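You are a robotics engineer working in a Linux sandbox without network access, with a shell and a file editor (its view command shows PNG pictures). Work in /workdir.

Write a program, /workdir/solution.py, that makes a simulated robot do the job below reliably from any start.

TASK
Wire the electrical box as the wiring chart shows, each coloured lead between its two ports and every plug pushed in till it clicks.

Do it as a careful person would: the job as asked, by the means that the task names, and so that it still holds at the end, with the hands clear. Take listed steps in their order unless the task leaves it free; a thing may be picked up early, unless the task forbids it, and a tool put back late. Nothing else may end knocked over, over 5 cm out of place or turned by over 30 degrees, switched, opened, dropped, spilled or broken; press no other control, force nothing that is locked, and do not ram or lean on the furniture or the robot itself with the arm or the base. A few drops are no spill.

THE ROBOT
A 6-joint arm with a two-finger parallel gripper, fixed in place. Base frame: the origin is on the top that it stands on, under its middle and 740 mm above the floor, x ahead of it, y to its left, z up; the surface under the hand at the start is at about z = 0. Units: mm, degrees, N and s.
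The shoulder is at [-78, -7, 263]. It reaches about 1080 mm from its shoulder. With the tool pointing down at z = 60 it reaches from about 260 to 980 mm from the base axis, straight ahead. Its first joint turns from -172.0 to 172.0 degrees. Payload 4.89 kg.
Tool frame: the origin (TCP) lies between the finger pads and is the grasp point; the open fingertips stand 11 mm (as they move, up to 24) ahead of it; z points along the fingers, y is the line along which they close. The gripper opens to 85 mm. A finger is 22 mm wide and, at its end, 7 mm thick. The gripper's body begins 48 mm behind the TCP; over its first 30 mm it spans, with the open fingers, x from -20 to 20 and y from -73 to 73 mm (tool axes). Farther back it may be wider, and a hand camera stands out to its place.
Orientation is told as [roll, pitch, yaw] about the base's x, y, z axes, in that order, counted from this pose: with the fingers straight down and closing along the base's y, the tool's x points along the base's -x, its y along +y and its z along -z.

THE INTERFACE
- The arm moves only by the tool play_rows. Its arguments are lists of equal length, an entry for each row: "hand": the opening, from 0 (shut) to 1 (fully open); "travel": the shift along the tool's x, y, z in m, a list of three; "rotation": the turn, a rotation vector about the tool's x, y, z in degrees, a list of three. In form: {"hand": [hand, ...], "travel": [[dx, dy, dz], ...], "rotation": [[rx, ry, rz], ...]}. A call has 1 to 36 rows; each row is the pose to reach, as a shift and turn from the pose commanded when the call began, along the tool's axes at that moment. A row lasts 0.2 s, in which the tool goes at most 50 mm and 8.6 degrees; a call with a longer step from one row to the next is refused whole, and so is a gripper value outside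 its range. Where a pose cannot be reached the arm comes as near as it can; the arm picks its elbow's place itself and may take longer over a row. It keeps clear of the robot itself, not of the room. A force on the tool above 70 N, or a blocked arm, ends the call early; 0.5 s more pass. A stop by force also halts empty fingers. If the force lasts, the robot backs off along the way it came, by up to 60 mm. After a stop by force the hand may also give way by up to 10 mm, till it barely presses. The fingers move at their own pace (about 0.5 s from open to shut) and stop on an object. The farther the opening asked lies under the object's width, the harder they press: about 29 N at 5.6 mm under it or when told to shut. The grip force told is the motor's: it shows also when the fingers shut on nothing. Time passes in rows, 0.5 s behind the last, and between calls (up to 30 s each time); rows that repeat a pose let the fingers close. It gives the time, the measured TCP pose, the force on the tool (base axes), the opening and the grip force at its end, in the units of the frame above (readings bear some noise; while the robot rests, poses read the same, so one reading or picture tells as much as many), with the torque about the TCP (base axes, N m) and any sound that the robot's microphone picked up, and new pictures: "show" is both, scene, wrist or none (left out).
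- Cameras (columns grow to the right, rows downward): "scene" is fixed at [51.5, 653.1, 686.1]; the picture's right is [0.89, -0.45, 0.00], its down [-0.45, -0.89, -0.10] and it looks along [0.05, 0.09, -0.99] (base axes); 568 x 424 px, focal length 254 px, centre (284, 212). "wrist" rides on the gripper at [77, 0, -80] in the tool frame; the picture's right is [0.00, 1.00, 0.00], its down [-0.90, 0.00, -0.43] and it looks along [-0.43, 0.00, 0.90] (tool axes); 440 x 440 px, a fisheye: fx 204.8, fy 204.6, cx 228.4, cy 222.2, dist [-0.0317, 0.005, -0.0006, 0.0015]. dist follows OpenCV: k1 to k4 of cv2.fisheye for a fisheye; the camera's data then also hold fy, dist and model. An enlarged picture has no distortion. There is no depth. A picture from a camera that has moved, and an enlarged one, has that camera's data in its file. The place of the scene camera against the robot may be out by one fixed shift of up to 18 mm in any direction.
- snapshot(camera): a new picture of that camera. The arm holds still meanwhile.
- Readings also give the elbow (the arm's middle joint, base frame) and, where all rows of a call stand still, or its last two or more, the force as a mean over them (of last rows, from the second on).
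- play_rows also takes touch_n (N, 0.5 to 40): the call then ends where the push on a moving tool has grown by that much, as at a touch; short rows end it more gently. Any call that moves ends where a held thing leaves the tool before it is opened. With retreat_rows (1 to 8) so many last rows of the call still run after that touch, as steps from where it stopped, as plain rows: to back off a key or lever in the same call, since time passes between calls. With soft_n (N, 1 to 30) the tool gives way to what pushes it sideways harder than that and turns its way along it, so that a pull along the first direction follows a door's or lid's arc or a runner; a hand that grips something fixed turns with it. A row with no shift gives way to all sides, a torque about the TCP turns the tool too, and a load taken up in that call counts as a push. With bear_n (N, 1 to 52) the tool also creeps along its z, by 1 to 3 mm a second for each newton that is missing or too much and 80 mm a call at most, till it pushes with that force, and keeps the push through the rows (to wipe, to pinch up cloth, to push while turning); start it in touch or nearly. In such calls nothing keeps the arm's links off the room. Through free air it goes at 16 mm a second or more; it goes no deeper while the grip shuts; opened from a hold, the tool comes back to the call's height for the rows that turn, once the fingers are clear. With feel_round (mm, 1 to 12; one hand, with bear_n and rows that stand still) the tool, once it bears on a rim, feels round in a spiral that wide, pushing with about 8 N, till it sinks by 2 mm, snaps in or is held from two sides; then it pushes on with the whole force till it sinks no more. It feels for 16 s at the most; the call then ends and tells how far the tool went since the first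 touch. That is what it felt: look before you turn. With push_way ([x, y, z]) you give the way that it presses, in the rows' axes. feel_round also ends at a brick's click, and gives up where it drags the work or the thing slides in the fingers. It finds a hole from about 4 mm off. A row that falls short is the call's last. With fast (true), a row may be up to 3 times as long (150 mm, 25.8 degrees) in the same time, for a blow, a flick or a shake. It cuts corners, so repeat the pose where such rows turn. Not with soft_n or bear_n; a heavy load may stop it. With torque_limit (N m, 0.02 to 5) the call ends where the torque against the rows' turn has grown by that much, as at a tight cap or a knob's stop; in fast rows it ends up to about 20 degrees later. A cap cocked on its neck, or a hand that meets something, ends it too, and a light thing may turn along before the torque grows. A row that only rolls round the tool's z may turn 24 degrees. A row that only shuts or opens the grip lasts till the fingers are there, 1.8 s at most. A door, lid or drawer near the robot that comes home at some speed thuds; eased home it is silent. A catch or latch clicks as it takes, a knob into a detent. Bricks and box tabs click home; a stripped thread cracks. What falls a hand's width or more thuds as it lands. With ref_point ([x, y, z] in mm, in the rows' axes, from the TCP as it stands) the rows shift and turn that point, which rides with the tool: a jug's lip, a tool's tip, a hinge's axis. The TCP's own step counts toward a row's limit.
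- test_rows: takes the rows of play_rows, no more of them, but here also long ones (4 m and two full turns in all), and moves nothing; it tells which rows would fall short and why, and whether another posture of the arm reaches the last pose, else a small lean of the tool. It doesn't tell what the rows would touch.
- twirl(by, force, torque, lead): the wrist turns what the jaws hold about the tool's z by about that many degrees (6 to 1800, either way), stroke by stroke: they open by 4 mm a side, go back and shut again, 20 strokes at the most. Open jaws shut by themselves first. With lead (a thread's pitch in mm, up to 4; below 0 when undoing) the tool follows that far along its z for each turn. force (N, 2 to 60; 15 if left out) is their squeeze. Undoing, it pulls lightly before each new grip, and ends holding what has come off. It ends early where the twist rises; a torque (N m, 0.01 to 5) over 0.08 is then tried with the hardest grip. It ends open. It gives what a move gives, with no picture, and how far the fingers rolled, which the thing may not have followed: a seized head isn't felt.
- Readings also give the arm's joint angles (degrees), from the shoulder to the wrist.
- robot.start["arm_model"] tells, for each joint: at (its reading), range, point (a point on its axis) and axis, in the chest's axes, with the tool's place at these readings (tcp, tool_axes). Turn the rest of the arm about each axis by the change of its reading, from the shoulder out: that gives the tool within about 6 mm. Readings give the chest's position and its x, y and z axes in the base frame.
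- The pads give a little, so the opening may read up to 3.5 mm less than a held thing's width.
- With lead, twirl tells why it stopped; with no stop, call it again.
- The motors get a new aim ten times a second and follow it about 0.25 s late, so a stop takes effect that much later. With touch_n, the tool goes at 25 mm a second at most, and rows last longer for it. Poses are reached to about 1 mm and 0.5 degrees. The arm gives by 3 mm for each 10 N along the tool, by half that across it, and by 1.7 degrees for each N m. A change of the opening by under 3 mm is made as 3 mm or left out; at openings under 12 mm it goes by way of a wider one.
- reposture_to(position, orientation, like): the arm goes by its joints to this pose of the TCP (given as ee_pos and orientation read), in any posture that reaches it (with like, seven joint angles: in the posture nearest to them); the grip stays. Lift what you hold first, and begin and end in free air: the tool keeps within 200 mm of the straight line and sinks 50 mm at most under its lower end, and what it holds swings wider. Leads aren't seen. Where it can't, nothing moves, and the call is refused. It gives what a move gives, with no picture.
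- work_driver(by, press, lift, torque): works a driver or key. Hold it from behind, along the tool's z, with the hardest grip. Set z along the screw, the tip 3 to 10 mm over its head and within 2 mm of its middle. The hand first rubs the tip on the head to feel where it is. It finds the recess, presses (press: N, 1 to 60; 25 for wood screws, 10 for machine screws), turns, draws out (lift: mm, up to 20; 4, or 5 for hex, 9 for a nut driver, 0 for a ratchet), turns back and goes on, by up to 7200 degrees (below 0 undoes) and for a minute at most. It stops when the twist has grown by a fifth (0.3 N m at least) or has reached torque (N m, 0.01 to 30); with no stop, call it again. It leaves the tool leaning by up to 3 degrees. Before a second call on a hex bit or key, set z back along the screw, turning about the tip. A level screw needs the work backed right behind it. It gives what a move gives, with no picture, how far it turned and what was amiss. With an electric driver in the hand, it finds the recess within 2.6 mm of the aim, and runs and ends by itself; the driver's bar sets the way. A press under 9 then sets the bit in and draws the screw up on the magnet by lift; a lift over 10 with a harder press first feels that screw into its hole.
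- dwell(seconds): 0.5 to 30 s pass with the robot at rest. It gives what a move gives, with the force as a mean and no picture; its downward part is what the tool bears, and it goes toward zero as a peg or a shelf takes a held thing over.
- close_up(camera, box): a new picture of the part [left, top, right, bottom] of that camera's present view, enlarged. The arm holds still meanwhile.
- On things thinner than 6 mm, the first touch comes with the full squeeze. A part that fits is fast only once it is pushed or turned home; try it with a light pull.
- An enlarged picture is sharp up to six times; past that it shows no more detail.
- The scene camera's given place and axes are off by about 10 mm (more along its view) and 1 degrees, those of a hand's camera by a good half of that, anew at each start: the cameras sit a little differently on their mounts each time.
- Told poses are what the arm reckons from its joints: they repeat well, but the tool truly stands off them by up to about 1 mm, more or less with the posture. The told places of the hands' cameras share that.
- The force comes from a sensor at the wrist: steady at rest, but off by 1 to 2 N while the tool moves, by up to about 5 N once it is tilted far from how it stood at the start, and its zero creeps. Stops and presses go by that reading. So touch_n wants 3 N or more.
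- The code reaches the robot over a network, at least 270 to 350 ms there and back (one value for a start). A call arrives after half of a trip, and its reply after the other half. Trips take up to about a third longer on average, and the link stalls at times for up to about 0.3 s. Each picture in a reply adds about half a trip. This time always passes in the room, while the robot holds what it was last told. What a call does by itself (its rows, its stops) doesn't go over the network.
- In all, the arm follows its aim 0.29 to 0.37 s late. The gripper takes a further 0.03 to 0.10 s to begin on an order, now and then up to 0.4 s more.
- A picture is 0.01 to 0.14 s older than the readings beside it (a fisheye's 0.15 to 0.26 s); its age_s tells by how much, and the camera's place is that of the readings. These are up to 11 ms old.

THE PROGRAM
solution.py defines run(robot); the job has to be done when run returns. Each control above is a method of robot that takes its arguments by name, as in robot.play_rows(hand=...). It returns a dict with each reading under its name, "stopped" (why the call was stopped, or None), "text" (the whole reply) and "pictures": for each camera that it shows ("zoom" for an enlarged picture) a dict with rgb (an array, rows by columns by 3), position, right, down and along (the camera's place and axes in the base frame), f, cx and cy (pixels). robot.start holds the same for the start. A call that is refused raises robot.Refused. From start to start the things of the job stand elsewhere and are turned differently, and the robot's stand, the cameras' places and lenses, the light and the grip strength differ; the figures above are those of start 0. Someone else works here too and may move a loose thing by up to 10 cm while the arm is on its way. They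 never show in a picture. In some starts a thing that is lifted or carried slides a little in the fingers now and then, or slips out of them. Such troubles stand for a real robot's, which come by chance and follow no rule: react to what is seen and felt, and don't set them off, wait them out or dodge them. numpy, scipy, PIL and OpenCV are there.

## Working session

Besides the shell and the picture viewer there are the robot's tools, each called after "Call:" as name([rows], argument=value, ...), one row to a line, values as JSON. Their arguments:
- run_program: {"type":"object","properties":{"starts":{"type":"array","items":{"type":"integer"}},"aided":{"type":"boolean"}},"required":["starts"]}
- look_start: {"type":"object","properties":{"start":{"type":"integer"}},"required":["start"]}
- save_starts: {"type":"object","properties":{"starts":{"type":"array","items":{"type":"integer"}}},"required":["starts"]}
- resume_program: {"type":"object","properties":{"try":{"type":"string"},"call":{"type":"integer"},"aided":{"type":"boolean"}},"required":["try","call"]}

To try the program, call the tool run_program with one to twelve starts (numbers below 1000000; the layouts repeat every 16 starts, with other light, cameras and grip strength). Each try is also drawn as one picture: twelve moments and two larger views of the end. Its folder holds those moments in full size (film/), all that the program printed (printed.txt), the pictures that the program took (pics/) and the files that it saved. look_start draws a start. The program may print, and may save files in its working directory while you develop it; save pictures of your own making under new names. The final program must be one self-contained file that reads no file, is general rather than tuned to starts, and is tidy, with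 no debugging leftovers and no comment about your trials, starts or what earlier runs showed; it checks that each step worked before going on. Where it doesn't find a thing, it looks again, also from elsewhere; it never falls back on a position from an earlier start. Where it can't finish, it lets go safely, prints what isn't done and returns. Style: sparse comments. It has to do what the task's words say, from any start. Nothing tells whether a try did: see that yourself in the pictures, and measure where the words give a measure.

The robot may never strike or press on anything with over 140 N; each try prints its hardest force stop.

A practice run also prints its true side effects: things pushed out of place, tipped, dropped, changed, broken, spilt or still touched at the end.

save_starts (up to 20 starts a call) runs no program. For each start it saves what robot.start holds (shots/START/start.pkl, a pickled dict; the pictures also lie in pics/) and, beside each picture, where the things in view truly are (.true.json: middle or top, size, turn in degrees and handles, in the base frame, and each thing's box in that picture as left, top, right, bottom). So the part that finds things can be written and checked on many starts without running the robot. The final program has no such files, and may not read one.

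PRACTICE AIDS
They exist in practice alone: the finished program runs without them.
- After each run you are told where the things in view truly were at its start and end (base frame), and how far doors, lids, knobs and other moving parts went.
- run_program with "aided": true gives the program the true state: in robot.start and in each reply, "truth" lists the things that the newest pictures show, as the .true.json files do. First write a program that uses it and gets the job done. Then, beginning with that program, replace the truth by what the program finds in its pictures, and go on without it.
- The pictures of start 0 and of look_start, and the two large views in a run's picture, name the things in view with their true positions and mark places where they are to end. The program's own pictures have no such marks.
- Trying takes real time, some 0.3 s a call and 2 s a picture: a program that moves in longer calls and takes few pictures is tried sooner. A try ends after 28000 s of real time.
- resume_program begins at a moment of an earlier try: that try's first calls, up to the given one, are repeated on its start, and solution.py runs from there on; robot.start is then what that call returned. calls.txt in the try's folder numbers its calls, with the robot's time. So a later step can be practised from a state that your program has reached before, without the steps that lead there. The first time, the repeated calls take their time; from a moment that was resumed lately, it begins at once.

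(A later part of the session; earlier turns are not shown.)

```bash
cd /workdir; cat src/a_base.py src/b_arm.py src/c_bench.py
```

```text
"""Wires the electrical box: reads the chart, then plugs each lead into its two ports.

Work is done in a bench frame: origin on the table under the middle of the port face,
x into the box, y to the left, z up. A pose is (x, y, z, heading, tilt, roll), in mm and degrees.
"""
import collections
import functools
import itertools
import math

import cv2
import numpy as np
from numpy.lib.stride_tricks import sliding_window_view
from scipy.ndimage import distance_transform_edt
from scipy.optimize import least_squares, linear_sum_assignment
from scipy.sparse.csgraph import dijkstra, minimum_spanning_tree
from scipy.spatial.transform import Rotation as Rot

COLOURS = ("red", "orange", "yellow", "green", "blue", "white")
WHITE = COLOURS.index("white")
HUES = np.array([4.0, 36.0, 54.0, 146.0, -150.0])
PORT_NAMES = ("1", "2", "3", "4", "5", "6", "COMP", "FAN", "PUMP", "VALVE", "FLOW", "ALARM")
PORTS = np.array([[0.0, pitch * (2.5 - i), z] for pitch, z in ((64, 40), (76, 106)) for i in range(6)])
BOX_HALF = 248.0
MAT_HALF = (145.0, 420.0)
MAT_MIDDLE = -165.0
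TABLE_EDGE = -340.0
BODY = np.array([16.0, 9.0, 7.0])
NOSE = np.array([5.0, 5.4, 3.4])
LEAD_LENGTH = 300.0
FINGER_TIP = 23.5
FINGER_HALF = 11.0
FULL_OPEN = 85.0
TILT = 35.0
DOWN = np.diag([-1.0, 1.0, -1.0])
UP = np.array([0.0, 0.0, 1.0])


class Trouble(Exception):
    """A step did not work; the caller looks again and decides anew."""


def unit(v):
    return v / np.linalg.norm(v, axis=-1, keepdims=True)


def wrap(angle):
    return (angle + 180.0) % 360.0 - 180.0


def ahead(heading):
    return np.array([math.cos(math.radians(heading)), math.sin(math.radians(heading)), 0.0])


def bearing(way):
    return math.degrees(math.atan2(way[1], way[0]))


def turn(angles):
    """Axes (forward, left, up) for rows of (heading, tilt, roll); tilt lifts the front."""
    a = np.asarray(angles, float)
    return Rot.from_euler("ZXY", np.stack([a[..., 0], a[..., 2], -a[..., 1]], -1), degrees=True).as_matrix()


def angles_of(axes):
    heading, roll, dip = Rot.from_matrix(axes).as_euler("ZXY", degrees=True)
    return np.array([heading, -dip, roll])


def tool_axes(pose):
    return turn(np.asarray(pose, float)[..., 3:]) @ DOWN


def ramp(values, low, high):
    return np.clip((values - low) / (high - low), 0, 1)


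def pose_at(point, heading=0.0, tilt=0.0, roll=0.0):
    return np.array([*point, heading, tilt, roll], float)


def shifted(pose, by):
    return np.concatenate([pose[:3] + by, pose[3:]])


def compose(pose, local):
    axes = turn(pose[3:])
    return np.concatenate([pose[:3] + axes @ local[:3], angles_of(axes @ turn(local[3:]))])


def inverse(pose):
    axes = turn(pose[3:]).T
    return np.concatenate([-axes @ pose[:3], angles_of(axes)])


def raised(pose, height):
    return shifted(pose, UP * max(0.0, height - pose[2]))


def grid(origin, along_u, along_v, width, height):
    u, v = np.meshgrid(np.arange(width), np.arange(height))
    return np.asarray(origin, float) + u[..., None] * np.asarray(along_u) + v[..., None] * np.asarray(along_v)


def pixels(image, uv):
    """Bilinear values of an image at any array of pixel positions."""
    flat = np.ascontiguousarray(uv, np.float32).reshape(-1, 2)
    padded = np.concatenate([flat, np.zeros((-len(flat) % 512, 2), np.float32)]).reshape(-1, 512, 2)
    out = cv2.remap(image, padded, None, cv2.INTER_LINEAR, borderMode=cv2.BORDER_REPLICATE)
    return out.reshape(-1, *image.shape[2:])[:len(flat)].reshape(*uv.shape[:-1], *image.shape[2:])


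class Block:
    """A box that the arm has to stay out of."""

    def __init__(self, low, high, pose=(0, 0, 0, 0, 0, 0)):
        self.low, self.high = np.array(low, float), np.array(high, float)
        self.place, self.axes = np.array(pose[:3], float), turn(pose[3:])

    def distance(self, points):
        local = (points - self.place) @ self.axes
        return np.linalg.norm(np.maximum(np.maximum(self.low - local, local - self.high), 0), axis=-1)


class Frame:
    """Where the bench lies in the robot's base frame."""

    def __init__(self, x=0.0, y=0.0, z=0.0, heading=0.0):
        self.values = np.array([x, y, z, heading], float)
        self.origin = self.values[:3]
        self.axes = turn([heading, 0, 0])


class View:
    """A picture with its camera, in a given frame and with a correction of the camera's mount."""

    def __init__(self, picture, frame, mount=None):
        self.picture = picture
        self.rgb = picture.get("rgb")
        axes = np.stack([picture["right"], picture["down"], picture["along"]], 1).astype(float)
        place = np.array(picture["position"], float)
        if mount is not None:
            place = place + axes @ mount[:3]
            axes = axes @ Rot.from_rotvec(mount[3:], degrees=True).as_matrix()
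        self.place = frame.axes.T @ (place - frame.origin)
        self.axes = frame.axes.T @ axes
        self.focal = np.array([picture["f"], picture.get("fy", picture["f"])], float)
        self.centre = np.array([picture["cx"], picture["cy"]], float)
        self.dist = picture["dist"] if picture.get("model") == "fisheye" else None

    def project(self, points):
        p = (np.asarray(points, float) - self.place) @ self.axes
        if self.dist is None:
            return self.centre + self.focal * p[..., :2] / np.maximum(p[..., 2:], 1.0)
        radius = np.linalg.norm(p[..., :2], axis=-1, keepdims=True) + 1e-9
        angle = np.arctan2(radius, p[..., 2:])
        bent = angle * np.polyval([*self.dist[::-1], 1.0], angle ** 2)
        return self.centre + self.focal * p[..., :2] * bent / radius

    def sees(self, points, margin=2.0):
        uv = self.project(points)
        size = np.array(self.rgb.shape[1::-1])
        seen = np.all((uv > margin) & (uv < size - 1 - margin), -1) & ((points - self.place) @ self.axes[:, 2] > 20)
        if self.dist is not None:
            seen &= np.linalg.norm(uv - self.centre, axis=-1) < 0.48 * size[0]
        return seen

    def sample(self, points, image=None):
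        return pixels(self.rgb if image is None else image, self.project(points))


# ---------------------------------------------------------------- the arm

HOME = np.array([-170.0, 0.0, 220.0, 0.0, 10.0, 0.0])


def hand_spheres(opening):
    """Rows of (x, y, z, radius) in tool axes that cover the hand behind the pads."""
    half = opening / 2
    rows = [(0, 0, -78, 24), (0, 0, -115, 40), (0, 0, -150, 40), (0, 0, -190, 42),
            (84, 0, -92, 24), (55, 0, -115, 10), (-43, 0, -98, 18), (-43, 0, -116, 18)]
    for side, x in itertools.product((-1, 1), (-8, 8)):
        rows += [(0.5 * x, side * (half + 7), -2, 8), (x, side * (half + 12), -20, 12),
                 (x, side * (half + 24), -27, 11), (x, side * (half / 2 + 39), -48, 12),
                 (x, side * (half / 4 + 55), -70, 13), (x, side * 28, -76, 14)]
    return np.array(rows, float)


class Arm:
    """Moves the tool along checked paths and takes pictures with the wrist camera."""

    def __init__(self, robot):
        self.robot = robot
        self.reading = robot.start
        self.frame = Frame()
        self.mount = np.zeros(6)
        self.opening = min(FULL_OPEN, robot.start["grip_width"])
        self.aim = self.measured()
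        self.heard = ""
        self.solids = []
        self.lens = {k: v for k, v in robot.start["pictures"]["wrist"].items() if k != "rgb"}
        self.size = robot.start["pictures"]["wrist"]["rgb"].shape[0]
        camera = View(self.lens, self.frame)
        self.camera_place = self.aim[1].T @ (camera.place - self.aim[0])
        self.camera_axes = self.aim[1].T @ camera.axes
        self._measure_links(robot.start)

    def _measure_links(self, start):
        model = start["arm_model"]
        base, shoulder, _, elbow, wrist1, wrist2, flange = np.array(model["point"]) + start["chest position"]
        side, tool = np.array(model["axis"][1]), np.array(model["axis"][6])
        wrist3 = flange - tool * ((flange - wrist2) @ tool)
        self.base = base
        self.upper = np.linalg.norm(np.cross(elbow - shoulder, side))
        self.fore = np.linalg.norm(np.cross(wrist1 - elbow, side))
        self.offsets = [(p - base) @ side for p in (shoulder, elbow, wrist3)]
        self.wrist = np.linalg.norm(wrist3 - wrist2)
        self.tool = np.linalg.norm(np.array(model["tcp"]) + start["chest position"] - wrist3)
        self.ranges = np.array(model["range"], float)

    def measured(self):
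        angles = Rot.from_euler("xyz", self.reading["orientation"], degrees=True)
        return np.array(self.reading["ee_pos"], float), angles.as_matrix() @ DOWN

    def to_base(self, poses):
        return np.asarray(poses)[..., :3] @ self.frame.axes.T + self.frame.origin, self.frame.axes @ tool_axes(poses)

    def to_bench(self, place, axes):
        return self.unwound(np.concatenate([self.frame.axes.T @ (place - self.frame.origin),
                                            angles_of(self.frame.axes.T @ axes @ DOWN)]))

    @property
    def pose(self):
        return self.to_bench(*self.measured())

    @property
    def width(self):
        return self.reading["grip_width"]

    @property
    def force(self):
        return self.frame.axes.T @ np.array(self.reading.get("mean force", self.reading["ft_force"]), float)

    def solve(self, poses):
        """Inverse kinematics in the start's posture: joint angles and spheres along the links."""
        place, axes = self.to_base(np.atleast_2d(poses))
        along = axes[:, :, 2]
        wrist3 = place - self.tool * along
        out = wrist3 - self.base
        swing = np.arctan2(out[:, 1], out[:, 0]) - np.arcsin(np.clip(self.offsets[2] / np.hypot(*out[:, :2].T), -1, 1))
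        radial = np.stack([np.cos(swing), np.sin(swing), 0 * swing], 1)
        side = np.cross(UP, radial)
        link = unit(np.cross(along, side))
        wrist2 = wrist3 - self.wrist * link
        reach, rise = np.sum((wrist2 - self.base) * radial, 1), wrist2[:, 2] - self.base[2]
        cosine = (reach ** 2 + rise ** 2 - self.upper ** 2 - self.fore ** 2) / (2 * self.upper * self.fore)
        bend = np.arccos(np.clip(cosine, -1, 1))
        lean = np.arctan2(reach, rise) - np.arctan2(self.fore * np.sin(bend), self.upper + self.fore * np.cos(bend))
        roll = np.arctan2(np.sum(along * np.cross(link, -axes[:, :, 0]), 1), np.sum(link * -axes[:, :, 0], 1))
        elbow = self.base + self.upper * (radial * np.sin(lean)[:, None] + UP * np.cos(lean)[:, None])
        wrist1 = wrist2 - side * (self.offsets[2] - self.offsets[1])
        centres = [wrist3, wrist3 - 15 * along, wrist2, wrist2 - 15 * link, wrist1, wrist1 - 15 * side,
                   (wrist1 + wrist2) / 2, elbow + side * self.offsets[0]]
        centres += [wrist1 + t * (elbow - wrist1) for t in (0.15, 0.3, 0.45, 0.6, 1.0)]
        centres = (np.stack(centres, 1) - self.frame.origin) @ self.frame.axes
        return np.degrees(np.stack([swing, lean, bend, roll], 1)), centres

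    def unwound(self, pose):
        """The same pose, with its heading counted so that the last joint stays within its range."""
        pose = np.array(pose, float)
        swing, _, _, roll = self.solve(pose)[0][0]
        straight = swing - roll - self.frame.values[3]
        pose[3] = straight + wrap(pose[3] - straight)
        return pose

    def turns_by(self, start, end, angle):
        """Whether the wrist gets from one pose to another by about this turn, and not the other way round."""
        return abs(self.unwound(end)[3] - self.unwound(start)[3] - angle) < 90

    def within_joints(self, poses):
        joints = self.solve(poses)[0]
        limits = self.ranges[[0, 1, 3, 6]] + [[2, -2], [2, -2], [10, 0], [2, -2]]
        return bool(np.all(joints > limits[:, 0]) and np.all(joints < limits[:, 1]))

    def clearance(self, poses, opening, tips=False, table=True, also=()):
        """The least distance of the links and the hand, with or without its fingertips, from solids and table."""
        poses = np.atleast_2d(poses)
        links, hand = self.solve(poses)[1], hand_spheres(opening)
        if tips:
            hand = np.concatenate([hand, [(x, y * (opening / 2 + 3), z, 6) for x in (-6, 6) for y in (-1, 1) for z in (8, 18)]])
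        centres = np.concatenate([poses[:, None, :3] + hand[:, :3] @ tool_axes(poses).transpose(0, 2, 1), links], 1)
        radii = np.concatenate([hand[:, 3], np.full(links.shape[1], 58.0)])
        gaps = [solid.distance(centres) for solid in [*self.solids, *also]] + [centres[..., 2] + 1e3 * (not table)]
        return float(np.min(np.array(gaps) - radii))

    def line(self, start, poses, step, swing=7.0, ease=1):
        """Rows through the poses; running means over so many rows ease the ends and the corners."""
        points = np.array([start] + [self.unwound(p) for p in poses])
        change = np.diff(points, axis=0)
        cost = np.maximum(np.linalg.norm(change[:, :3], axis=1) / step, np.linalg.norm(change[:, 3:], axis=1) / swing)
        knots = np.concatenate([[0], np.cumsum(cost + 1e-6)])
        count = math.ceil(knots[-1])
        window = np.ones(ease if count > 2 else 1)
        window = np.convolve(window, window) if ease > 3 else window
        at = np.arange(2 - len(window), count + len(window)) / count * knots[-1]
        return np.stack([np.convolve(np.interp(at, knots, column), window / window.sum(), "valid") for column in points.T], 1)

    def _relative(self, rows, opening):
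        place, axes = self.to_base(rows)
        turns = Rot.from_matrix(self.aim[1].T @ axes).as_rotvec(degrees=True)
        for last, this in zip(turns, turns[1:]):
            if np.linalg.norm(this - last) > 200:
                this -= 360 * unit(this if this.any() else -last)
        return dict(hand=[float(np.clip(opening / FULL_OPEN, 0, 1))] * len(rows),
                    travel=((place - self.aim[0]) @ self.aim[1] / 1000).tolist(), rotation=turns.tolist())

    def reaches(self, poses):
        """Asks the robot whether it can go through the poses without meeting itself."""
        if not self.within_joints(poses):
            return False
        rows = [self.to_bench(*self.aim)]
        for pose in poses:
            change = self.unwound(pose) - rows[-1]
            parts = 1 + int(abs(change[3]) // 80)
            rows += [rows[-1] + change * (k + 1) / parts for k in range(parts)]
        try:
            return "fall short" not in self.robot.test_rows(**self._relative(np.array(rows[1:]), self.opening))["text"]
        except self.robot.Refused:
            return False

    def route(self, goal, opening, then=(), heights=(150, 230, 90, 300)):
        """A clear way to a pose over the leads, from where further poses can be reached too; or None."""
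        start = self.to_bench(*self.aim)
        margin = min(12.0, self.clearance([start, goal], opening, True) - 1.0)
        if not self.within_joints([goal, *then]) or self.clearance(goal, opening, True) < 5:
            return None
        ways = [[raised(start, height), raised(goal, height), goal] for height in heights]
        ways.insert(0 if np.linalg.norm(goal[:3] - start[:3]) < 60 else 1, [goal])
        upright = pose_at(raised(start, 230)[:3], start[3])
        ways += [[raised(start, 150), HOME, raised(goal, 150), goal], [upright, HOME, raised(goal, 150), goal], [HOME, goal]]
        clear = (way for way in ways if self.clearance(self.line(start, way, 15.0), opening, True) > margin)
        return next((way for way in itertools.islice(clear, 4 if then else 8) if self.reaches([*way, *then])), None)

    def travel(self, goal, opening, **options):
        way = self.route(goal, opening, **options)
        return way is not None and not self.follow(way, opening=opening, rest=2)

    def _play(self, rows, **options):
        self.reading = self.robot.play_rows(**self._relative(rows, self.opening), **options)
        text = self.reading["text"]
        self.heard += " ".join(line for line in text.splitlines() if line.startswith("heard"))
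        stopped = self.reading["stopped"] or ("out of reach" if "out of reach" in text else None)
        self.aim = self.measured() if stopped or "bear_n" in options else self.to_base(rows[-1])
        return stopped

    def follow(self, poses, step=45.0, ease=2, opening=None, rest=0, **options):
        """Goes through the poses; returns why it was stopped, or None."""
        if opening is not None:
            self.opening = opening
        rows = self.line(self.to_bench(*self.aim), poses, step, ease=ease)
        rows = np.concatenate([rows, np.repeat(rows[-1:], rest, 0)])
        while len(rows):
            count = min(36, len(rows))
            while abs(rows[count - 1, 3] - rows[0, 3]) > 140:
                count -= 1
            stopped = self._play(rows[:count], **options)
            if stopped:
                return stopped
            rows = rows[count:]
        return None

    def go(self, poses, **options):
        stopped = self.follow(poses, **options)
        if stopped:
            raise Trouble(stopped)

    def settle(self, pose, tolerance=0.35):
        """Takes out what is left between the tool and a pose that it has just been sent to."""
        for _ in range(2):
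            error = self.pose - self.unwound(pose)
            if np.linalg.norm(error[:3]) < tolerance and np.abs(error[3:]).max() < 0.4:
                break
            self.aim = self.measured()
            self.go([pose], rest=2)

    def grip(self, opening):
        self.opening = opening
        self._play(np.repeat([self.to_bench(*self.aim)], 3, 0))

    def press(self, way, force, rows=5, **options):
        """Stands still and bears with the force along a way given in the bench frame."""
        way = self.aim[1].T @ self.frame.axes @ way
        return self._play(np.repeat([self.to_bench(*self.aim)], rows, 0), bear_n=force, push_way=way.tolist(), **options)

    def camera(self, pose=None):
        """The wrist camera at a pose, without a picture."""
        place, axes = self.measured() if pose is None else self.to_base(pose)
        right, down, along = (axes @ self.camera_axes).T
        lens = dict(self.lens, position=place + axes @ self.camera_place, right=right, down=down, along=along)
        return View(lens, self.frame, self.mount)

    def look(self, points, margin=4.0):
        """An enlarged wrist picture that takes in the points; the arm is at rest and free."""
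        uv = self.camera().project(points).reshape(-1, 2)
        low, high = uv.min(0), uv.max(0)
        half = float(np.clip((high - low).max() / 2 + margin, self.size / 12, self.size * 0.3))
        u, v = np.clip((low + high) / 2, half, self.size - half)
        reply = self.robot.close_up(camera="wrist", box=[int(u - half), int(v - half), int(u + half), int(v + half)])
        self.aim = self.measured()
        return View(reply["pictures"]["zoom"], self.frame, self.mount)


# ---------------------------------------------------------------- finding the bench and the ports

COARSE, SPAN = 12.0, 115
WORKSHOP = grid([-SPAN * COARSE, -SPAN * COARSE, 0], [COARSE, 0, 0], [0, COARSE, 0], 2 * SPAN + 1, 2 * SPAN + 1)


def ground_layers(picture):
    """A picture laid on the plane of the table: grey mat against white top, and blue wall or warm floor."""
    view = View(picture, Frame())
    rgb, seen = view.sample(WORKSHOP).astype(np.float32) + 4, view.sees(WORKSHOP)
    near = rgb[seen & (np.linalg.norm(WORKSHOP, axis=2) < 1000)]
    if len(near):
        rgb /= np.median(near[near.mean(1) >= np.percentile(near.mean(1), 90)], 0)
    light, cool = rgb.mean(2), np.log(rgb[..., 2] / rgb[..., 0])
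    mat = (light > 0.3) & (light < 0.75) & (cool > -0.03) & (cool < 0.35)
    top = (light > 0.78) & (abs(cool) < 0.15)
    return (np.dstack([1.0 * mat - top, cool > 0.6, (cool < -0.1) & (light > 0.3)]) * seen[..., None]).astype(np.float32)


def mat_frames(pictures):
    """The two bench frames that fit the mat, the likelier first: the wall is behind it, the floor before it."""
    layers = sum(ground_layers(picture) for picture in pictures)
    deep, wide = (2 * int(half / COARSE) + 1 for half in MAT_HALF)
    found = []
    for heading in np.arange(0, 180, 3.0):
        spin = cv2.getRotationMatrix2D((SPAN, SPAN), heading, 1)
        mat, wall, floor = np.moveaxis(cv2.warpAffine(layers, spin, layers.shape[:2]), 2, 0)
        inner, outer = (cv2.boxFilter(mat, -1, (deep + rim, wide + rim), normalize=False, borderType=cv2.BORDER_CONSTANT)
                        for rim in (0, 8))
        score = inner / (deep * wide) - (outer - inner) / (8 * (deep + wide + 8))
        v, u = np.unravel_index(np.argmax(score), score.shape)
        across = WORKSHOP[0, :, 0] - WORKSHOP[0, u, 0]
        rear = 4 * wall * (abs(across) > 510) - floor * (abs(across) > 190)
        facing = np.sum((rear * np.sign(across) * (abs(across) < 800))[max(v - wide // 2, 0):v + wide // 2])
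        found.append((score[v, u], turn([heading, 0, 0]) @ WORKSHOP[v, u], heading - 180 * (facing < 0)))
    _, middle, heading = max(found, key=lambda fit: fit[0])
    return [Frame(*(middle - MAT_MIDDLE * ahead(h)), wrap(h)) for h in (heading, heading + 180)]


def hole_response(view, middle, half_y, half_z, scale):
    """How much each place of the port face around a point looks like a dark hole in a light frame."""
    y, z = np.meshgrid(np.arange(-10 * scale, 10 * scale + 1), np.arange(-8 * scale, 8 * scale + 1))
    hole = np.clip(6.2 * scale - abs(y) + 0.5, 0, 1) * np.clip(4.2 * scale - abs(z) + 0.5, 0, 1)
    pattern = cv2.GaussianBlur((1 - hole).astype(np.float32), (0, 0), 0.4 * scale)
    points = grid(middle + [0, -half_y - 10, -half_z - 8], [0, 1 / scale, 0], [0, 0, 1 / scale],
                  2 * (half_y + 10) * scale + 1, 2 * (half_z + 8) * scale + 1)
    face = view.sample(points, view.rgb.astype(np.float32).mean(2))
    response = cv2.matchTemplate(face, pattern, cv2.TM_CCOEFF_NORMED)
    inner = points[8 * scale:-8 * scale, 10 * scale:-10 * scale]
    return response * view.sees(inner, 6), inner


def first_ports(view):
    """Matches the holes in a wide picture to the pattern of ports: {port: pixel}."""
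    response, points = hole_response(view, np.array([0, 0, 70.0]), 330, 110, 2)
    peaks = points[(response > 0.72) & (response == cv2.dilate(response, np.ones((21, 21))))][:80]
    holes, model = peaks[:, 1] + 1j * peaks[:, 2], PORTS[:, 1] + 1j * PORTS[:, 2]
    best, best_score = {}, 7.0
    for (a, b), (i, j) in itertools.product(itertools.permutations(holes, 2), ((0, 4), (1, 5), (1, 4), (7, 10))):
        scale = (b - a) / (model[j] - model[i])
        if not 0.75 < abs(scale) < 1.3 or abs(np.angle(scale)) > 0.25:
            continue
        gaps = np.abs((a + scale * (model - model[i]))[:, None] - holes)
        score = np.sum(np.clip(1.3 - gaps.min(1) / 8, 0, 1))
        if score > best_score:
            best_score = score
            best = {k: view.project(peaks[gaps[k].argmin()]) for k in range(12) if gaps[k].min() < 8}
    return best


def port_pixels(view, reach):
    """The exact pixel of each port that shows within reach (mm) of where it is expected."""
    found = {}
    for k in np.flatnonzero(view.sees(PORTS, 10)):
        response, points = hole_response(view, PORTS[k], reach, reach, 4)
        v, u = np.unravel_index(np.argmax(response), response.shape)
        if response[v, u] > 0.88 and 0 < v < response.shape[0] - 1 and 0 < u < response.shape[1] - 1:
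            fine = [0.5 * (a - c) / (a - 2 * b + c) for a, b, c in (response[v, u - 1:u + 2], response[v - 1:v + 2, u])]
            found[k] = view.project(points[v, u] + np.array([0, *fine]) / 4)
    return found


def adjust(sightings, frame, mount):
    """The bench frame and the camera's mount that best explain all sightings of the ports."""
    def residuals(values):
        errors = [View(picture, Frame(*values[:4]), values[4:]).project(PORTS[list(found)]) - list(found.values())
                  for picture, found in sightings if found]
        return np.concatenate([np.concatenate(errors).ravel(), values[2:3] / 3, values[4:7] / 30, values[7:] / 2])
    fit = least_squares(residuals, np.concatenate([frame.values, mount]), loss="soft_l1", f_scale=0.5)
    return Frame(*fit.x[:4]), fit.x[4:], float(np.sqrt(np.mean(fit.fun ** 2)))


FURNITURE = (Block((0, -BOX_HALF, 0), (75, BOX_HALF, 168)), Block((75, -230, 0), (150, 230, 120)),
             Block((345, -900, 0), (400, 900, 1000)))
CHART_ROOM = Block((-110, -260, -300), (230, 235, 3), (20, -480, 95, -5, 58, 0))
CALIBRATION_POSES = ((-170, 0, 200, 0, 35, 0), (-110, 90, 140, 0, 45, 0), (-110, 50, 150, -35, 35, 0),
                     (-110, 0, 230, 0, 5, 0), (-110, -60, 150, 35, 35, 0), (-110, -90, 140, 0, 45, 0),
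                     (-90, 0, 110, 0, 35, 0), (-130, 60, 120, 180, -55, 0), (-130, -60, 120, 180, -55, 0))


def find_box(arm):
    """Finds the box from afar, then looks at its ports from several sides to calibrate the camera."""
    pictures = list(arm.robot.start["pictures"].values())
    for aside in (0, 120, -120, 0):
        for arm.frame in mat_frames(pictures):
            way = [raised(arm.pose, 360), pose_at([-200, aside, 350], 0, 10)]
            if not arm.reaches(way) or arm.follow(way, opening=FULL_OPEN, rest=1):
                continue
            view = arm.look(PORTS, 30)
            sightings = [(view.picture, first_ports(view))]
            if sightings[0][1]:
                arm.frame, arm.mount, _ = adjust(sightings, arm.frame, np.zeros(6))
                arm.solids = [*FURNITURE, CHART_ROOM]
                if calibrate(arm, sightings):
                    return
        arm.follow([raised(arm.pose, 360) + [0, 0, 0, 90, 0, 0]], rest=1)
        pictures = [arm.robot.snapshot(camera=camera)["pictures"][camera] for camera in ("scene", "wrist")]
    raise Trouble("the box was not found")


def calibrate(arm, sightings):
    for pose in np.array(CALIBRATION_POSES, float):
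        if not arm.travel(pose, FULL_OPEN, heights=(0, 230)):
            continue
        facing = pose[1] - pose[0] * math.tan(math.radians(pose[3]))
        view = arm.look(PORTS[np.abs(PORTS[:, 1] - facing) < min(200, 40 + 0.8 * pose[2])], 10)
        sightings.append((view.picture, port_pixels(view, 12)))
        arm.frame, arm.mount, _ = adjust(sightings, arm.frame, arm.mount)
    sightings = [(picture, port_pixels(View(picture, arm.frame, arm.mount), 3)) for picture, _ in sightings]
    if sum(len(found) >= 4 for _, found in sightings) < 4:
        return False
    arm.frame, arm.mount, error = adjust(sightings, arm.frame, arm.mount)
    log("CAL", arm.frame.values, arm.mount, error)
    return error < 0.8
```

```bash
cd /workdir; cat src/d_plugs.py src/e_chart.py src/f_table.py
```

```text
# ---------------------------------------------------------------- seeing plugs

CORNERS = np.array(list(itertools.product((-1, 1), repeat=3)), float)
RING = np.array([[0, math.cos(a), math.sin(a)] for a in np.arange(12) * math.pi / 6])
PARTS = {"body": np.concatenate([CORNERS * (BODY - 1.5 * (1 - np.eye(3)[i])) for i in range(3)]),
         "nose": CORNERS * NOSE + [BODY[0] + NOSE[0], 0, 0],
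         "cone": np.concatenate([RING * 3.75 + [-BODY[0], 0, 0], RING * 2.9 + [-BODY[0] - 6.7, 0, 0]])}
GROUND = grid([TABLE_EDGE + 8, -440, 0], [6, 0, 0], [0, 6, 0], 55, 148).reshape(-1, 3)
TABLE_GAIN = 0.38
CELL = 1.5
HEADINGS = np.arange(-180.0, 180.0, 10.0)


def on_mat(points, margin=0.0):
    return (np.abs(points[..., 0] - MAT_MIDDLE) < MAT_HALF[0] + margin) & (np.abs(points[..., 1]) < MAT_HALF[1] + margin)


def opponents(rgb):
    r, g, b = np.moveaxis(np.log(rgb + 12.0), -1, 0)
    return (r - (g + b) / 2) + 0.866j * (g - b)


def neutral_tint(view):
    """The camera's colour cast, from the bluish mat."""
    points = GROUND[view.sees(GROUND) & on_mat(GROUND)]
    return opponents(np.median(view.sample(points), 0)) + 0.018 + 0.01j


class Sight:
    """A view taken apart into brightness and the colours of the leads."""

    def __init__(self, view, tint):
        self.view = view
        rgb = cv2.GaussianBlur(view.rgb.astype(np.float32), (0, 0), 0.6)
        # Glare falsifies colours, so they are taken from the nearest pixel without it.
        glare = cv2.dilate(view.rgb.max(2), np.ones((3, 3))) > 252
        raw = opponents(rgb)
        colour = (raw - tint)[tuple(distance_transform_edt(glare, return_distances=False, return_indices=True))]
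        self.chroma = np.minimum(np.abs(colour), np.where(glare, 2.5 * np.minimum(np.abs(raw), np.abs(raw - tint)), 9)).astype(np.float32)
        off_hue = np.abs(wrap(np.angle(colour, deg=True)[..., None] - HUES))
        self.kind = np.where(off_hue.min(2) < 30, off_hue.argmin(2), -1)
        self.light = np.log(rgb.max(2) + 12) + 0.12 * ramp(rgb.min(2), 235, 255)
        ground = GROUND[view.sees(GROUND)]
        levels = view.sample(ground, self.light) - TABLE_GAIN * ~on_mat(ground) if len(ground) > 20 else self.light
        self.mat_light = float(np.median(levels))

    def mask(self, colour):
        if colour == WHITE:
            return ramp(self.chroma, 0.16, 0.09) * ramp(self.light - self.mat_light, 0.1, 0.28)
        return ramp(self.chroma, 0.07, 0.15) * (self.kind == colour)

    def leads(self, points, hidden=()):
        """For each colour, how surely a lead shows at the points; white is told only from the dark mat."""
        shown = np.ones(self.light.shape, np.float32)
        for plug in hidden:
            plug.paint(self.view, shown, 0, 3)
        masks = np.array([self.view.sample(points, self.mask(colour) * shown) for colour in range(len(COLOURS))])
        masks[WHITE] *= on_mat(points, -6)
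        return masks * self.view.sees(points)

    def cores(self, points):
        """False on a map's cells where colour has only bled from a lead nearby."""
        chroma = self.view.sample(points, self.chroma)
        return (chroma > 0.6 * cv2.dilate(chroma, np.ones((9, 9)))) | (self.view.sample(points, self.mask(WHITE)) > 0.5)

    def tone(self, colour):
        """Falls at the outline of a plug of this colour."""
        if colour == WHITE:
            return self.light - 1.5 * np.clip(self.chroma - 0.08, 0, 0.3)
        return np.sqrt(self.chroma * (self.kind == colour) + np.float32(0.1))


class Plug:
    def __init__(self, colour, pose, score=0.0):
        self.colour, self.pose, self.score = colour, np.array(pose, float), score
        self.place, self.heading, self.axes = self.pose[:3], self.pose[3], turn(self.pose[3:])
        roll = wrap(2 * self.pose[5]) / 2
        self.on_side = abs(roll) > 65
        self.half_width, self.half_height = BODY[[2, 1]] if self.on_side else BODY[1:]
        askew = roll - math.copysign(90, roll) * self.on_side
        propped = self.place[2] > self.half_height + 1.8 or abs(self.pose[4]) > 5
        height = max(self.place[2], self.half_height + BODY[0] * abs(self.axes[2, 0])) if propped else self.half_height
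        lean = np.interp(abs(askew), (12, 12.1, 20, 44, 60), (0, 12, 20, 20, 34))
        self.upright = pose_at([*self.place[:2], height], wrap(self.heading), self.pose[4] * propped, math.copysign(lean, askew))

    def points(self, local):
        return self.place + np.asarray(local, float) @ self.axes.T

    def hull(self, view, part="body"):
        return cv2.convexHull(view.project(self.points(PARTS[part])).astype(np.float32))

    def paint(self, view, image, value, grow=0):
        for part in PARTS:
            hull = self.hull(view, part).round().astype(np.int32)
            cv2.fillConvexPoly(image, hull, value)
            cv2.polylines(image, [hull], True, value, 2 * grow + 1)

    def outline(self, view):
        """Points of the plug on its visible outline, their outward normals in the picture, and which are dark."""
        camera = (view.place - self.place) @ self.axes
        hulls = {part: self.hull(view, part) for part in PARTS}
        in_front = {"nose": camera[0] > BODY[0], "cone": camera[0] < -BODY[0]}
        hiders = {"body": [part for part in in_front if in_front[part]],
                  "nose": [] if in_front["nose"] else ["body"], "cone": [] if in_front["cone"] else ["body"]}
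        points, normals, dark = [], [], []
        for part, corners in PARTS.items():
            uv = view.project(self.points(corners))
            ring = cv2.convexHull(uv.astype(np.float32), returnPoints=False)[:, 0]
            lengths = np.linalg.norm(uv[np.roll(ring, -1)] - uv[ring], axis=1)
            ends = np.cumsum(lengths)
            for at in (np.arange(count := 48 if part == "body" else 14) + 0.5) / count * ends[-1]:
                k = int(np.searchsorted(ends, at))
                a, b, share = ring[k], ring[(k + 1) % len(ring)], 1 - (ends[k] - at) / lengths[k]
                pixel, (du, dv) = uv[a] + share * (uv[b] - uv[a]), (uv[b] - uv[a]) / lengths[k]
                if all(cv2.pointPolygonTest(hulls[other], tuple(pixel), False) < 0 for other in hiders[part]):
                    points.append(corners[a] + share * (corners[b] - corners[a]))
                    normals.append(np.array([dv, -du]) * np.sign(np.dot([dv, -du], pixel - uv.mean(0))))
                    dark.append(part != "body")
        return np.array(points), np.array(normals), np.array(dark)


def outline_scorer(plug, sight, blur):
    """A function that rates poses near the plug's by the contrast along the outline, blurred over so many mm."""
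    view = sight.view
    points, normals, dark = plug.outline(view)
    across = np.linalg.norm(np.ptp(view.project(plug.place + view.axes[:, :2].T * [[0.7], [-0.7]]), axis=0)) / 1.4
    reach = max(blur * across, 0.9)
    layers = cv2.GaussianBlur(np.dstack([sight.tone(plug.colour), -sight.light]), (0, 0), 0.5 * reach)
    layer = dark.astype(int)
    either_way = 0.6 if plug.colour == WHITE else 0.0

    def score(poses):
        uv = view.project(poses[:, None, :3] + points @ turn(poses[:, 3:]).transpose(0, 2, 1))
        drop = (pixels(layers, uv - reach * normals) - pixels(layers, uv + reach * normals))[:, np.arange(len(layer)), layer]
        drop = np.maximum(drop, -either_way * drop * ~dark)
        return np.mean(drop / (drop + np.where(dark, 0.35, 0.2)), 1)
    return score


def strain(poses, likely, freedom):
    return 0.012 * np.log1p(np.sum(((poses - likely) / freedom) ** 2, -1))


def fit_plug(plug, sights, spread, blurs=(1.6, 0.8, 0.4), rest=None):
    """Moves a plug till its outline fits the pictures; rest draws it to a pose that it is likely to have."""
    noise = np.random.default_rng(0)
    spread = np.array(spread, float)
    step = np.diag(spread)
    for blur in blurs:
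        scorers = [outline_scorer(plug, sight, blur) for sight in sights]
        pose = plug.pose
        for _ in range(5):
            moves = noise.standard_normal((110, 6)) @ step
            moves[0] = 0
            poses = pose + np.concatenate([moves[:, :3] @ turn([plug.heading, 0, 0]).T, moves[:, 3:]], 1)
            scores = np.mean([scorer(poses) for scorer in scorers], 0)
            best = np.argsort((0 if rest is None else strain(poses, *rest)) - scores)[:16]
            pose = poses[best[:8]].mean(0)
            values, vectors = np.linalg.eigh(0.7 * moves[best].T @ moves[best] / len(best) + 0.2 * step.T @ step)
            step = (vectors * np.sqrt(np.maximum(values, 0))).T
        plug = Plug(plug.colour, pose, float(np.mean([scorer(pose[None]) for scorer in scorers])))
        step = np.linalg.qr(np.concatenate([step, np.diag(0.12 * blur * spread)]))[1]
    return plug


@functools.cache
def plug_kernels():
    """For each heading, the kernels that pick out a plug's body, its surroundings, and its dark ends."""
    offsets = grid([-36, -36, 0], [CELL, 0, 0], [0, CELL, 0], 49, 49).reshape(-1, 3)
    x, y, _ = np.moveaxis(offsets @ turn([[heading, 0, 0] for heading in HEADINGS]), -1, 0)

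    def zone(at_x, half_x, at_y, half_y):
        weights = ramp(half_x - np.abs(x - at_x), -0.7, 0.7) * ramp(half_y - np.abs(np.abs(y) - at_y), -0.7, 0.7)
        return (weights / weights.sum(1, keepdims=True)).astype(np.float32).T
    nose, cord = zone(22, 4, 0, 5), zone(-29, 4, 0, 1.8)
    ends = 0.5 * zone(-20, 2.5, 0, 2.5) + 0.25 * nose - 0.25 * cord - 0.3 * zone(-22, 4, 8, 3) - 0.2 * zone(23, 4, 12, 3)
    return zone(0, 15, 0, 7), 0.15 * cord - 0.2 * nose - 0.2 * zone(0, 14, 14, 3), ends


def find_plugs(sight, colour, low, high, seated, solids):
    """The loose plugs of a colour that lie between two corners on the table, best first."""
    view, low = sight.view, np.array(low, float) - 36
    points = grid([*low, 11], [CELL, 0, 0], [0, CELL, 0], *((np.array(high) + 36 - low) / CELL).astype(int))
    free = np.ones(sight.light.shape, np.float32)
    for plug in seated:
        plug.paint(view, free, 0, 2)
    valid = view.sees(points) * view.sample(points, free) * np.all([solid.distance(points - [8, 0, 0]) > 0 for solid in solids], 0)
    body = (view.sample(points, sight.mask(colour)) * valid).astype(np.float32)
    hollows = cv2.morphologyEx(view.sample(points, sight.light), cv2.MORPH_BLACKHAT, np.ones((11, 11)))
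    dark = (ramp(hollows, 0.1, 0.55) * valid).astype(np.float32)
    likely = (cv2.blur(body, (9, 9)) > 0.55) & (cv2.dilate(dark, np.ones((33, 33))) > 0.3)
    v, u = np.nonzero(likely[24:-24, 24:-24])
    if not len(v):
        return []
    body, dark = (sliding_window_view(layer, (49, 49))[v, u].reshape(len(v), -1) for layer in (body, dark))
    inner, around, ends = plug_kernels()
    match = (body @ inner) ** 2 * (0.45 + body @ around + dark @ ends)
    places, found = points[v + 24, u + 24] - 4 * UP, []
    while match.max() > 0.45 and len(found) < 8:
        k, first = np.unravel_index(match.argmax(), match.shape)
        gaps = np.linalg.norm(places - places[k], axis=1)
        for way in (first, (first + len(HEADINGS) // 2) % len(HEADINGS)):
            plug = fit_plug(Plug(colour, pose_at(places[k], HEADINGS[way])), [sight], (2.5, 2.5, 0, 6, 0, 0), (1.6, 0.8))
            plug.score += 0.5 * match[gaps < 4, way].max()
            found.append(plug)
        match[gaps < 14] = 0
    return distinct(found)


def distinct(plugs):
    """Leaves out the plugs that claim a part of a better one."""
    spine = [[x, 0, 0] for x in (-20, -8, 0, 8, 21)]
    kept = []
    for plug in sorted(plugs, key=lambda p: -p.score):
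        if all(np.linalg.norm(plug.points(spine)[:, None] - other.points(spine), axis=2).min() > 7.5 for other in kept):
            kept.append(plug)
    return kept


def settle_plug(plug, sights):
    """The exact pose of a plug on the table: flat, on its side, or propped up and twisted by a cord."""
    fits = []
    for roll, height, freedom in ((0, BODY[2], 1), (90, BODY[1], 1), (30, 13, 2.5), (-30, 13, 2.5), (65, 13, 2.5), (-65, 13, 2.5)):
        start = pose_at([*plug.place[:2], height], plug.heading, 8 * (1 - freedom), roll)
        rest = start, np.array([1e3, 1e3, 1.0, 1e3, 3.0, 5.0]) * freedom ** 2
        fit = fit_plug(Plug(plug.colour, start), sights, (2, 2, 0, 4, 0, 0), (1.6, 0.7))
        fit = fit_plug(fit, sights, (1.5, 1, 1.5 * freedom, 2, 4 * freedom, 6 * freedom), (1.2, 0.6, 0.35), rest)
        fits.append((fit.score - 0.015 * (freedom - 1), fit))
    return max(fits, key=lambda pair: pair[0])[1]


# ---------------------------------------------------------------- the chart

CHART = np.array([95.0, -480.0, 95.0, -8.0, 58.0, 0.0])
CHART_MARKS = np.array([[up, pitch * (2.5 - i), 0] for pitch, up in ((55.0, 0), (66.0, 123)) for i in range(6)])
CHART_POSES = ((-130, -220, 330, -35, 55, 0), (-160, -150, 340, -40, 55, 0), (-150, -280, 230, -25, 60, 0),
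               (-200, -60, 330, -50, 50, 0), (-60, -200, 380, -60, 50, 0))


def chart_pose(sight):
    """Finds the sheet beside the box by its dark strip of port numbers and the coloured ends of its lines."""
    edges = [((x, y), (step, 0)) for x, step in ((7, 1), (-37, -1)) for y in np.arange(-165, 166, 55)]
    edges += [((x, 172 * side), (0, side)) for x in (-4, -15, -26) for side in (-1, 1)]
    points, normals = (np.pad(part, ((0, 0), (0, 1))) for part in np.array(edges, float).transpose(1, 0, 2))
    painted = cv2.GaussianBlur(ramp(sight.chroma, 0.07, 0.15), (0, 0), 2.5)
    pose = CHART
    for spans, counts, reach in (((126, 84, 16), (43, 29, 17), 6.0), ((8, 8, 2), (9, 9, 9), 2.5)):
        moves = np.array(list(itertools.product(*(np.linspace(-s, s, n) for s, n in zip(spans, counts)))))
        poses = pose + np.pad(np.insert(moves, 2, 0, 1), ((0, 0), (0, 2)))

        def sample(local, image):
            return sight.view.sample(poses[:, None, :3] + local @ turn(poses[:, 3:]).transpose(0, 2, 1), image)
        strip = np.tanh((sample(points + reach * normals, sight.light) - sample(points - reach * normals, sight.light)) / 0.5)
        marks = sample(CHART_MARKS, painted) - sample(CHART_MARKS + [16, 0, 0] * np.sign(CHART_MARKS[:, :1] - 60), painted)
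        pose = poses[(np.clip(strip, 0, 1).mean(1) + marks.mean(1)).argmax()]
    return pose


def chart_wiring(sight, pose):
    """The lower and upper port of each colour, or None where more than one end in a row is unclear."""
    patch = grid([-4, -4, 0], [2, 0, 0], [0, 2, 0], 5, 5).reshape(-1, 3)
    points = pose[:3] + (CHART_MARKS[:, None] + patch) @ turn(pose[3:]).T
    light = sight.view.sample(points, sight.light)
    shares = np.array([sight.view.sample(points, sight.mask(colour)) for colour in range(WHITE)])
    white = (1 - shares.sum(0)) * (light > np.median(light) - 0.2)
    shares = (np.concatenate([shares, [white]]) * sight.view.sees(points)).mean(2)
    wiring = np.stack([linear_sum_assignment(-shares[:, row:row + 6])[1] + row for row in (0, 6)], 1)
    one_white = np.sort(shares[WHITE].reshape(2, 6))[:, -2].max() < 0.3
    return wiring if one_white and np.sort(np.take_along_axis(shares, wiring, 1), 0)[1].min() > 0.6 else None


def read_chart(arm, tint):
    corners = CHART[:3] + np.array([[x, y, 0] for x in (-110, 190) for y in (-250, 250)]) @ turn(CHART[3:]).T
    for pose in np.array(CHART_POSES, float):
        if arm.travel(pose, FULL_OPEN):
            sight = Sight(arm.look(corners), tint)
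            place = chart_pose(sight)
            wiring = chart_wiring(sight, place)
            if wiring is not None:
                arm.solids = [*FURNITURE, Block((-108, -222, -200), (212, 220, 3), place)]
                return wiring
    raise Trouble("the chart could not be read")


# ---------------------------------------------------------------- the leads on the table, and where to take hold

MAP = grid([TABLE_EDGE + 10, -480, 3], [1, 0, 0], [0, 1, 0], 330, 960)
NEAR = grid([-45, -30, 0], [1, 0, 0], [0, 1, 0], 91, 61)
GRASP_OPENING = 28.0
Hold = collections.namedtuple("Hold", "point heading length end")


def band(points, width):
    """The cells of the map along a line through points on the table."""
    cells = np.zeros(MAP.shape[:2], np.uint8)
    cv2.polylines(cells, [(np.array(points)[:, :2] - MAP[0, 0, :2]).round().astype(np.int32)], False, 1, width)
    return cells > 0


def grown(mask, size):
    return cv2.dilate(mask.astype(np.uint8), np.ones((size, size))) > 0


def without_specks(mask):
    """Where leads cross, their colours mix into specks of a third."""
    _, pieces, stats, _ = cv2.connectedComponentsWithStats(cv2.medianBlur(mask.astype(np.uint8), 3))
    return (pieces > 0) & (stats[pieces, 4] > 80)


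class Table:
    """The loose plugs, and a map of the cords, from pictures taken at one place above the mat."""

    def __init__(self, sights, spans, wanted, seated, solids, doubt):
        self.sights = sights
        found = [plug for sight, (low, high) in zip(sights, spans) for colour in np.flatnonzero(wanted)
                 for plug in find_plugs(sight, colour, (TABLE_EDGE + 5, low), (70, high), seated, solids)]
        found = [plug for plug in distinct(found) if plug.score > (0.6 if plug.colour == WHITE else 0.4)]
        found.sort(key=lambda plug: doubt(plug) - plug.score)
        self.plugs = [plug for colour, count in enumerate(wanted) for plug in [p for p in found if p.colour == colour][:count]]
        masks = np.max([sight.leads(MAP) * sight.cores(MAP) for sight in sights], 0) > 0.5
        self.masks = np.array([without_specks(mask) for mask in masks])
        self.tones = np.zeros(MAP.shape[:2], complex)
        for sight, (low, high) in zip(sights, spans):
            rows = (MAP[:, 0, 1] > low) & (MAP[:, 0, 1] < high)
            self.tones[rows] = opponents(sight.view.sample(MAP[rows]))

    def sight_of(self, plug):
        return min(self.sights, key=lambda sight: np.linalg.norm(sight.view.project(plug.place) - len(sight.light) / 2))

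    def others(self, plug):
        return [other for other in self.plugs if np.linalg.norm(other.place - plug.place) > 14]

    def partner(self, plug):
        return next((other for other in self.others(plug) if other.colour == plug.colour), None)

    def shape(self, colour):
        """The cells of a lead, with the dark ends of its plugs."""
        return np.any([self.masks[colour]] + [band(plug.points([[-27, 0, 0], [-12, 0, 0]]), 5) for plug in self.plugs if plug.colour == colour], 0)

    def breaks(self, colour, other):
        """How often the other lead interrupts this one by lying over it; where their colours blur, the nearer one counts."""
        own, strange = self.shape(colour), self.shape(other)
        shared = grown(own, 13) & grown(strange, 13)
        near, far = (np.abs(self.tones - self.tones[self.masks[k]].sum() / max(1, self.masks[k].sum())) for k in (colour, other))
        pieces, zones = (cv2.connectedComponents(cells.astype(np.uint8))[1] for cells in (own | shared & ~strange & (near < far), shared))
        large = np.flatnonzero(np.bincount(pieces[own], minlength=1) > 30)
        return sum(max(0, len(np.intersect1d(pieces[own & (zones == zone)], large)) - 1) for zone in range(1, zones.max() + 1))

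    def meet(self, colour, other):
        """Whether two leads touch or cross."""
        own, strange = (np.any([self.masks[k]] + [band(plug.points([[-22, 0, 0], [20, 0, 0]]), 12) for plug in self.plugs if plug.colour == k], 0)
                        for k in (colour, other))
        return np.sum(grown(strange, 8) & own & (MAP[..., 0] < -50)) > 6

    def litter(self, colours, points, width):
        """The area of these leads, in square centimetres, along a line on the table."""
        return float(self.masks[:, band(points, width)][list(colours)].any(0).sum()) / 100

    def beside(self, cells, reach):
        """The loose plugs that lie within reach of these cells of the map."""
        return frozenset(plug for plug in self.plugs if np.any(cells & band([plug.place, plug.place], 2 * reach)))

    def cord_holds(self, colour, origin):
        """Clear, straight places in the half of a cord that is farther from the origin, best first."""
        own = self.masks[colour].astype(np.uint8)
        bodies = cv2.morphologyEx(own, cv2.MORPH_OPEN, np.ones((12, 12)))
        room = cv2.distanceTransform(1 - (bodies | np.delete(self.masks, colour, 0).any(0)), cv2.DIST_L2, 3)
        cord = (own > 0) & (room > 3)
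        cells = MAP[cord]
        if len(cells) < 60:
            return []
        picked = np.unique(cells // 7, axis=0, return_index=True)[1]
        points, room = cells[picked], room[cord][picked]
        gaps = np.linalg.norm(points[:, None] - points, axis=2)
        start = np.linalg.norm(points - origin, axis=1)
        links = np.maximum(gaps * (gaps < 15), minimum_spanning_tree(gaps * (gaps < 120)).toarray())
        lengths = start.min() + dijkstra(links, directed=False, indices=start.argmin())
        ends = [plug.place for plug in self.plugs if plug.colour == colour and np.linalg.norm(plug.place - origin) > 5]
        end = ends[0] if ends else points[np.where(np.isfinite(lengths), lengths, 0).argmax()]
        holds = []
        for k in np.flatnonzero((lengths > 130) & (lengths < LEAD_LENGTH) & (room > 13)):
            near = cells[np.linalg.norm(cells - points[k], axis=1) < 18]
            _, spread, axes = np.linalg.svd(near - near.mean(0), full_matrices=False)
            if len(near) > 60 and spread[1] < 0.35 * spread[0]:
                holds.append((min(room[k], 24) + 0.15 * lengths[k], Hold(near.mean(0), bearing(axes[0]), lengths[k], end)))
        return [hold for _, hold in sorted(holds, key=lambda pair: -pair[0])]


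class Grasp:
    """A way to take a plug: the tool's lean, its turn, how far forward, and how high the fingertips stay."""

    def __init__(self, tilt, roll, flip, along, low):
        self.lean, self.along, self.low = (flip, tilt, roll), along, low

    def cost(self, direct):
        """Leaning back suits plugging in; for a plug that has to be laid down again, upright is best."""
        flip, tilt, roll = self.lean
        leaning = abs(abs(tilt) - TILT) / 40 + flip / 180 if direct else 2.0 + abs(tilt) / 40 + flip / 400
        return leaning + abs(roll) / 15 + abs(self.along + 1.5) / 16 + self.low / 20

    def local(self, plug, level=False):
        """The tool in the plug's axes; with level, as it is once the pads have squared the plug up."""
        flip, tilt, roll = self.lean
        pose = pose_at((0, 0, 0), flip, tilt, 0 if level else roll)
        across, closing, along = tool_axes(pose).T
        height = self.low + FINGER_HALF * abs(across[2]) + 18 * abs(closing[2]) - plug.half_height
        return shifted(pose, [self.along, 0, height] + 0.1 * tilt * ahead(flip) - FINGER_TIP * along)

    def pose(self, plug):
        """The tool on the bench, raised where a fingertip would meet the table."""
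        pose = compose(plug.upright, self.local(plug))
        across, closing, along = tool_axes(pose).T
        lowest = pose[2] + FINGER_TIP * along[2] - FINGER_HALF * abs(across[2]) - 18 * abs(closing[2])
        up = turn(plug.upright[3:])[:, 2]
        return shifted(pose, up / up[2] * max(0.0, 1.0 - lowest))

    def obstruction(self, plug, around):
        """How much lies where the fingers would come down and close."""
        cords, bodies, cover = around
        pose = self.local(plug, True)
        across, _, along = tool_axes(pose).T
        x, y = NEAR[..., 0], np.abs(NEAR[..., 1])

        def under(height):
            offset = np.stack([x, 0 * x, 0 * x + height - plug.half_height], -1) - pose[:3]
            return (np.abs(offset @ across) < FINGER_HALF + 1.5) & (offset @ along < FINGER_TIP + 0.5)
        swept = (y > plug.half_width) & (y < GRASP_OPENING / 2 + 9)
        low, high = under(4.2) * (self.low < 4.2), under(8) | under(13)
        return float(np.sum(swept * (cords * (low / 12 + high / 250) + bodies * high / 8) + cover * high / 3))


PLUGGING_GRASPS = [Grasp(sign * back, 0, flip, along, low) for sign, flip in ((1, 0), (-1, 180))
                   for back in (35, 29, 41, 52) for along in (-1.5, -6) for low in (1.5, 5.2)]
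GRASPS = PLUGGING_GRASPS + [Grasp(*values) for values in itertools.product(
    (15, 0, -15), (0, -10, 10, -20, 20), (0, 180), (0, -13, 13), (1.5, 5.2))]
GRASPS += [Grasp(-sign * 30, 0, flip, along, low) for sign, flip in ((1, 0), (-1, 180)) for along in (0, 13) for low in (1.5, 5.2)]


def surroundings(plug, sight, others, plugged):
    """Maps round a plug, in its axes: cords beside it, higher things beside it, and cords over it."""
    ground = plug.place * [1, 1, 0] + NEAR @ turn([plug.heading, 0, 0]).T
    cords = sight.leads(ground + 3 * UP, [plug]).max(0)
    high = sight.leads(ground + 11 * UP, [plug])
    bodies = cv2.morphologyEx(high.max(0), cv2.MORPH_OPEN, np.ones((10, 10)))
    bodies = np.maximum(bodies, 0.3 * high[plugged].max(0, initial=0) * (ground[..., 0] > -135))
    for other in others:
        local = (ground + other.place[2] * UP - other.place) @ other.axes
        bodies = np.maximum(bodies, (np.abs(local[..., 0] - 2) < 24) & (np.abs(local[..., 1]) < BODY[1]))
    on_top = sight.leads(ground + (plug.place[2] + plug.half_height + 2) * UP)
    strange = np.delete(on_top, plug.colour, 0).max(0) * (on_top[plug.colour] < 0.3)
    return cords, bodies, cv2.erode(strange, np.ones((2, 2))) * (np.abs(NEAR[..., 0]) < 15) * (np.abs(NEAR[..., 1]) < 6)
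```

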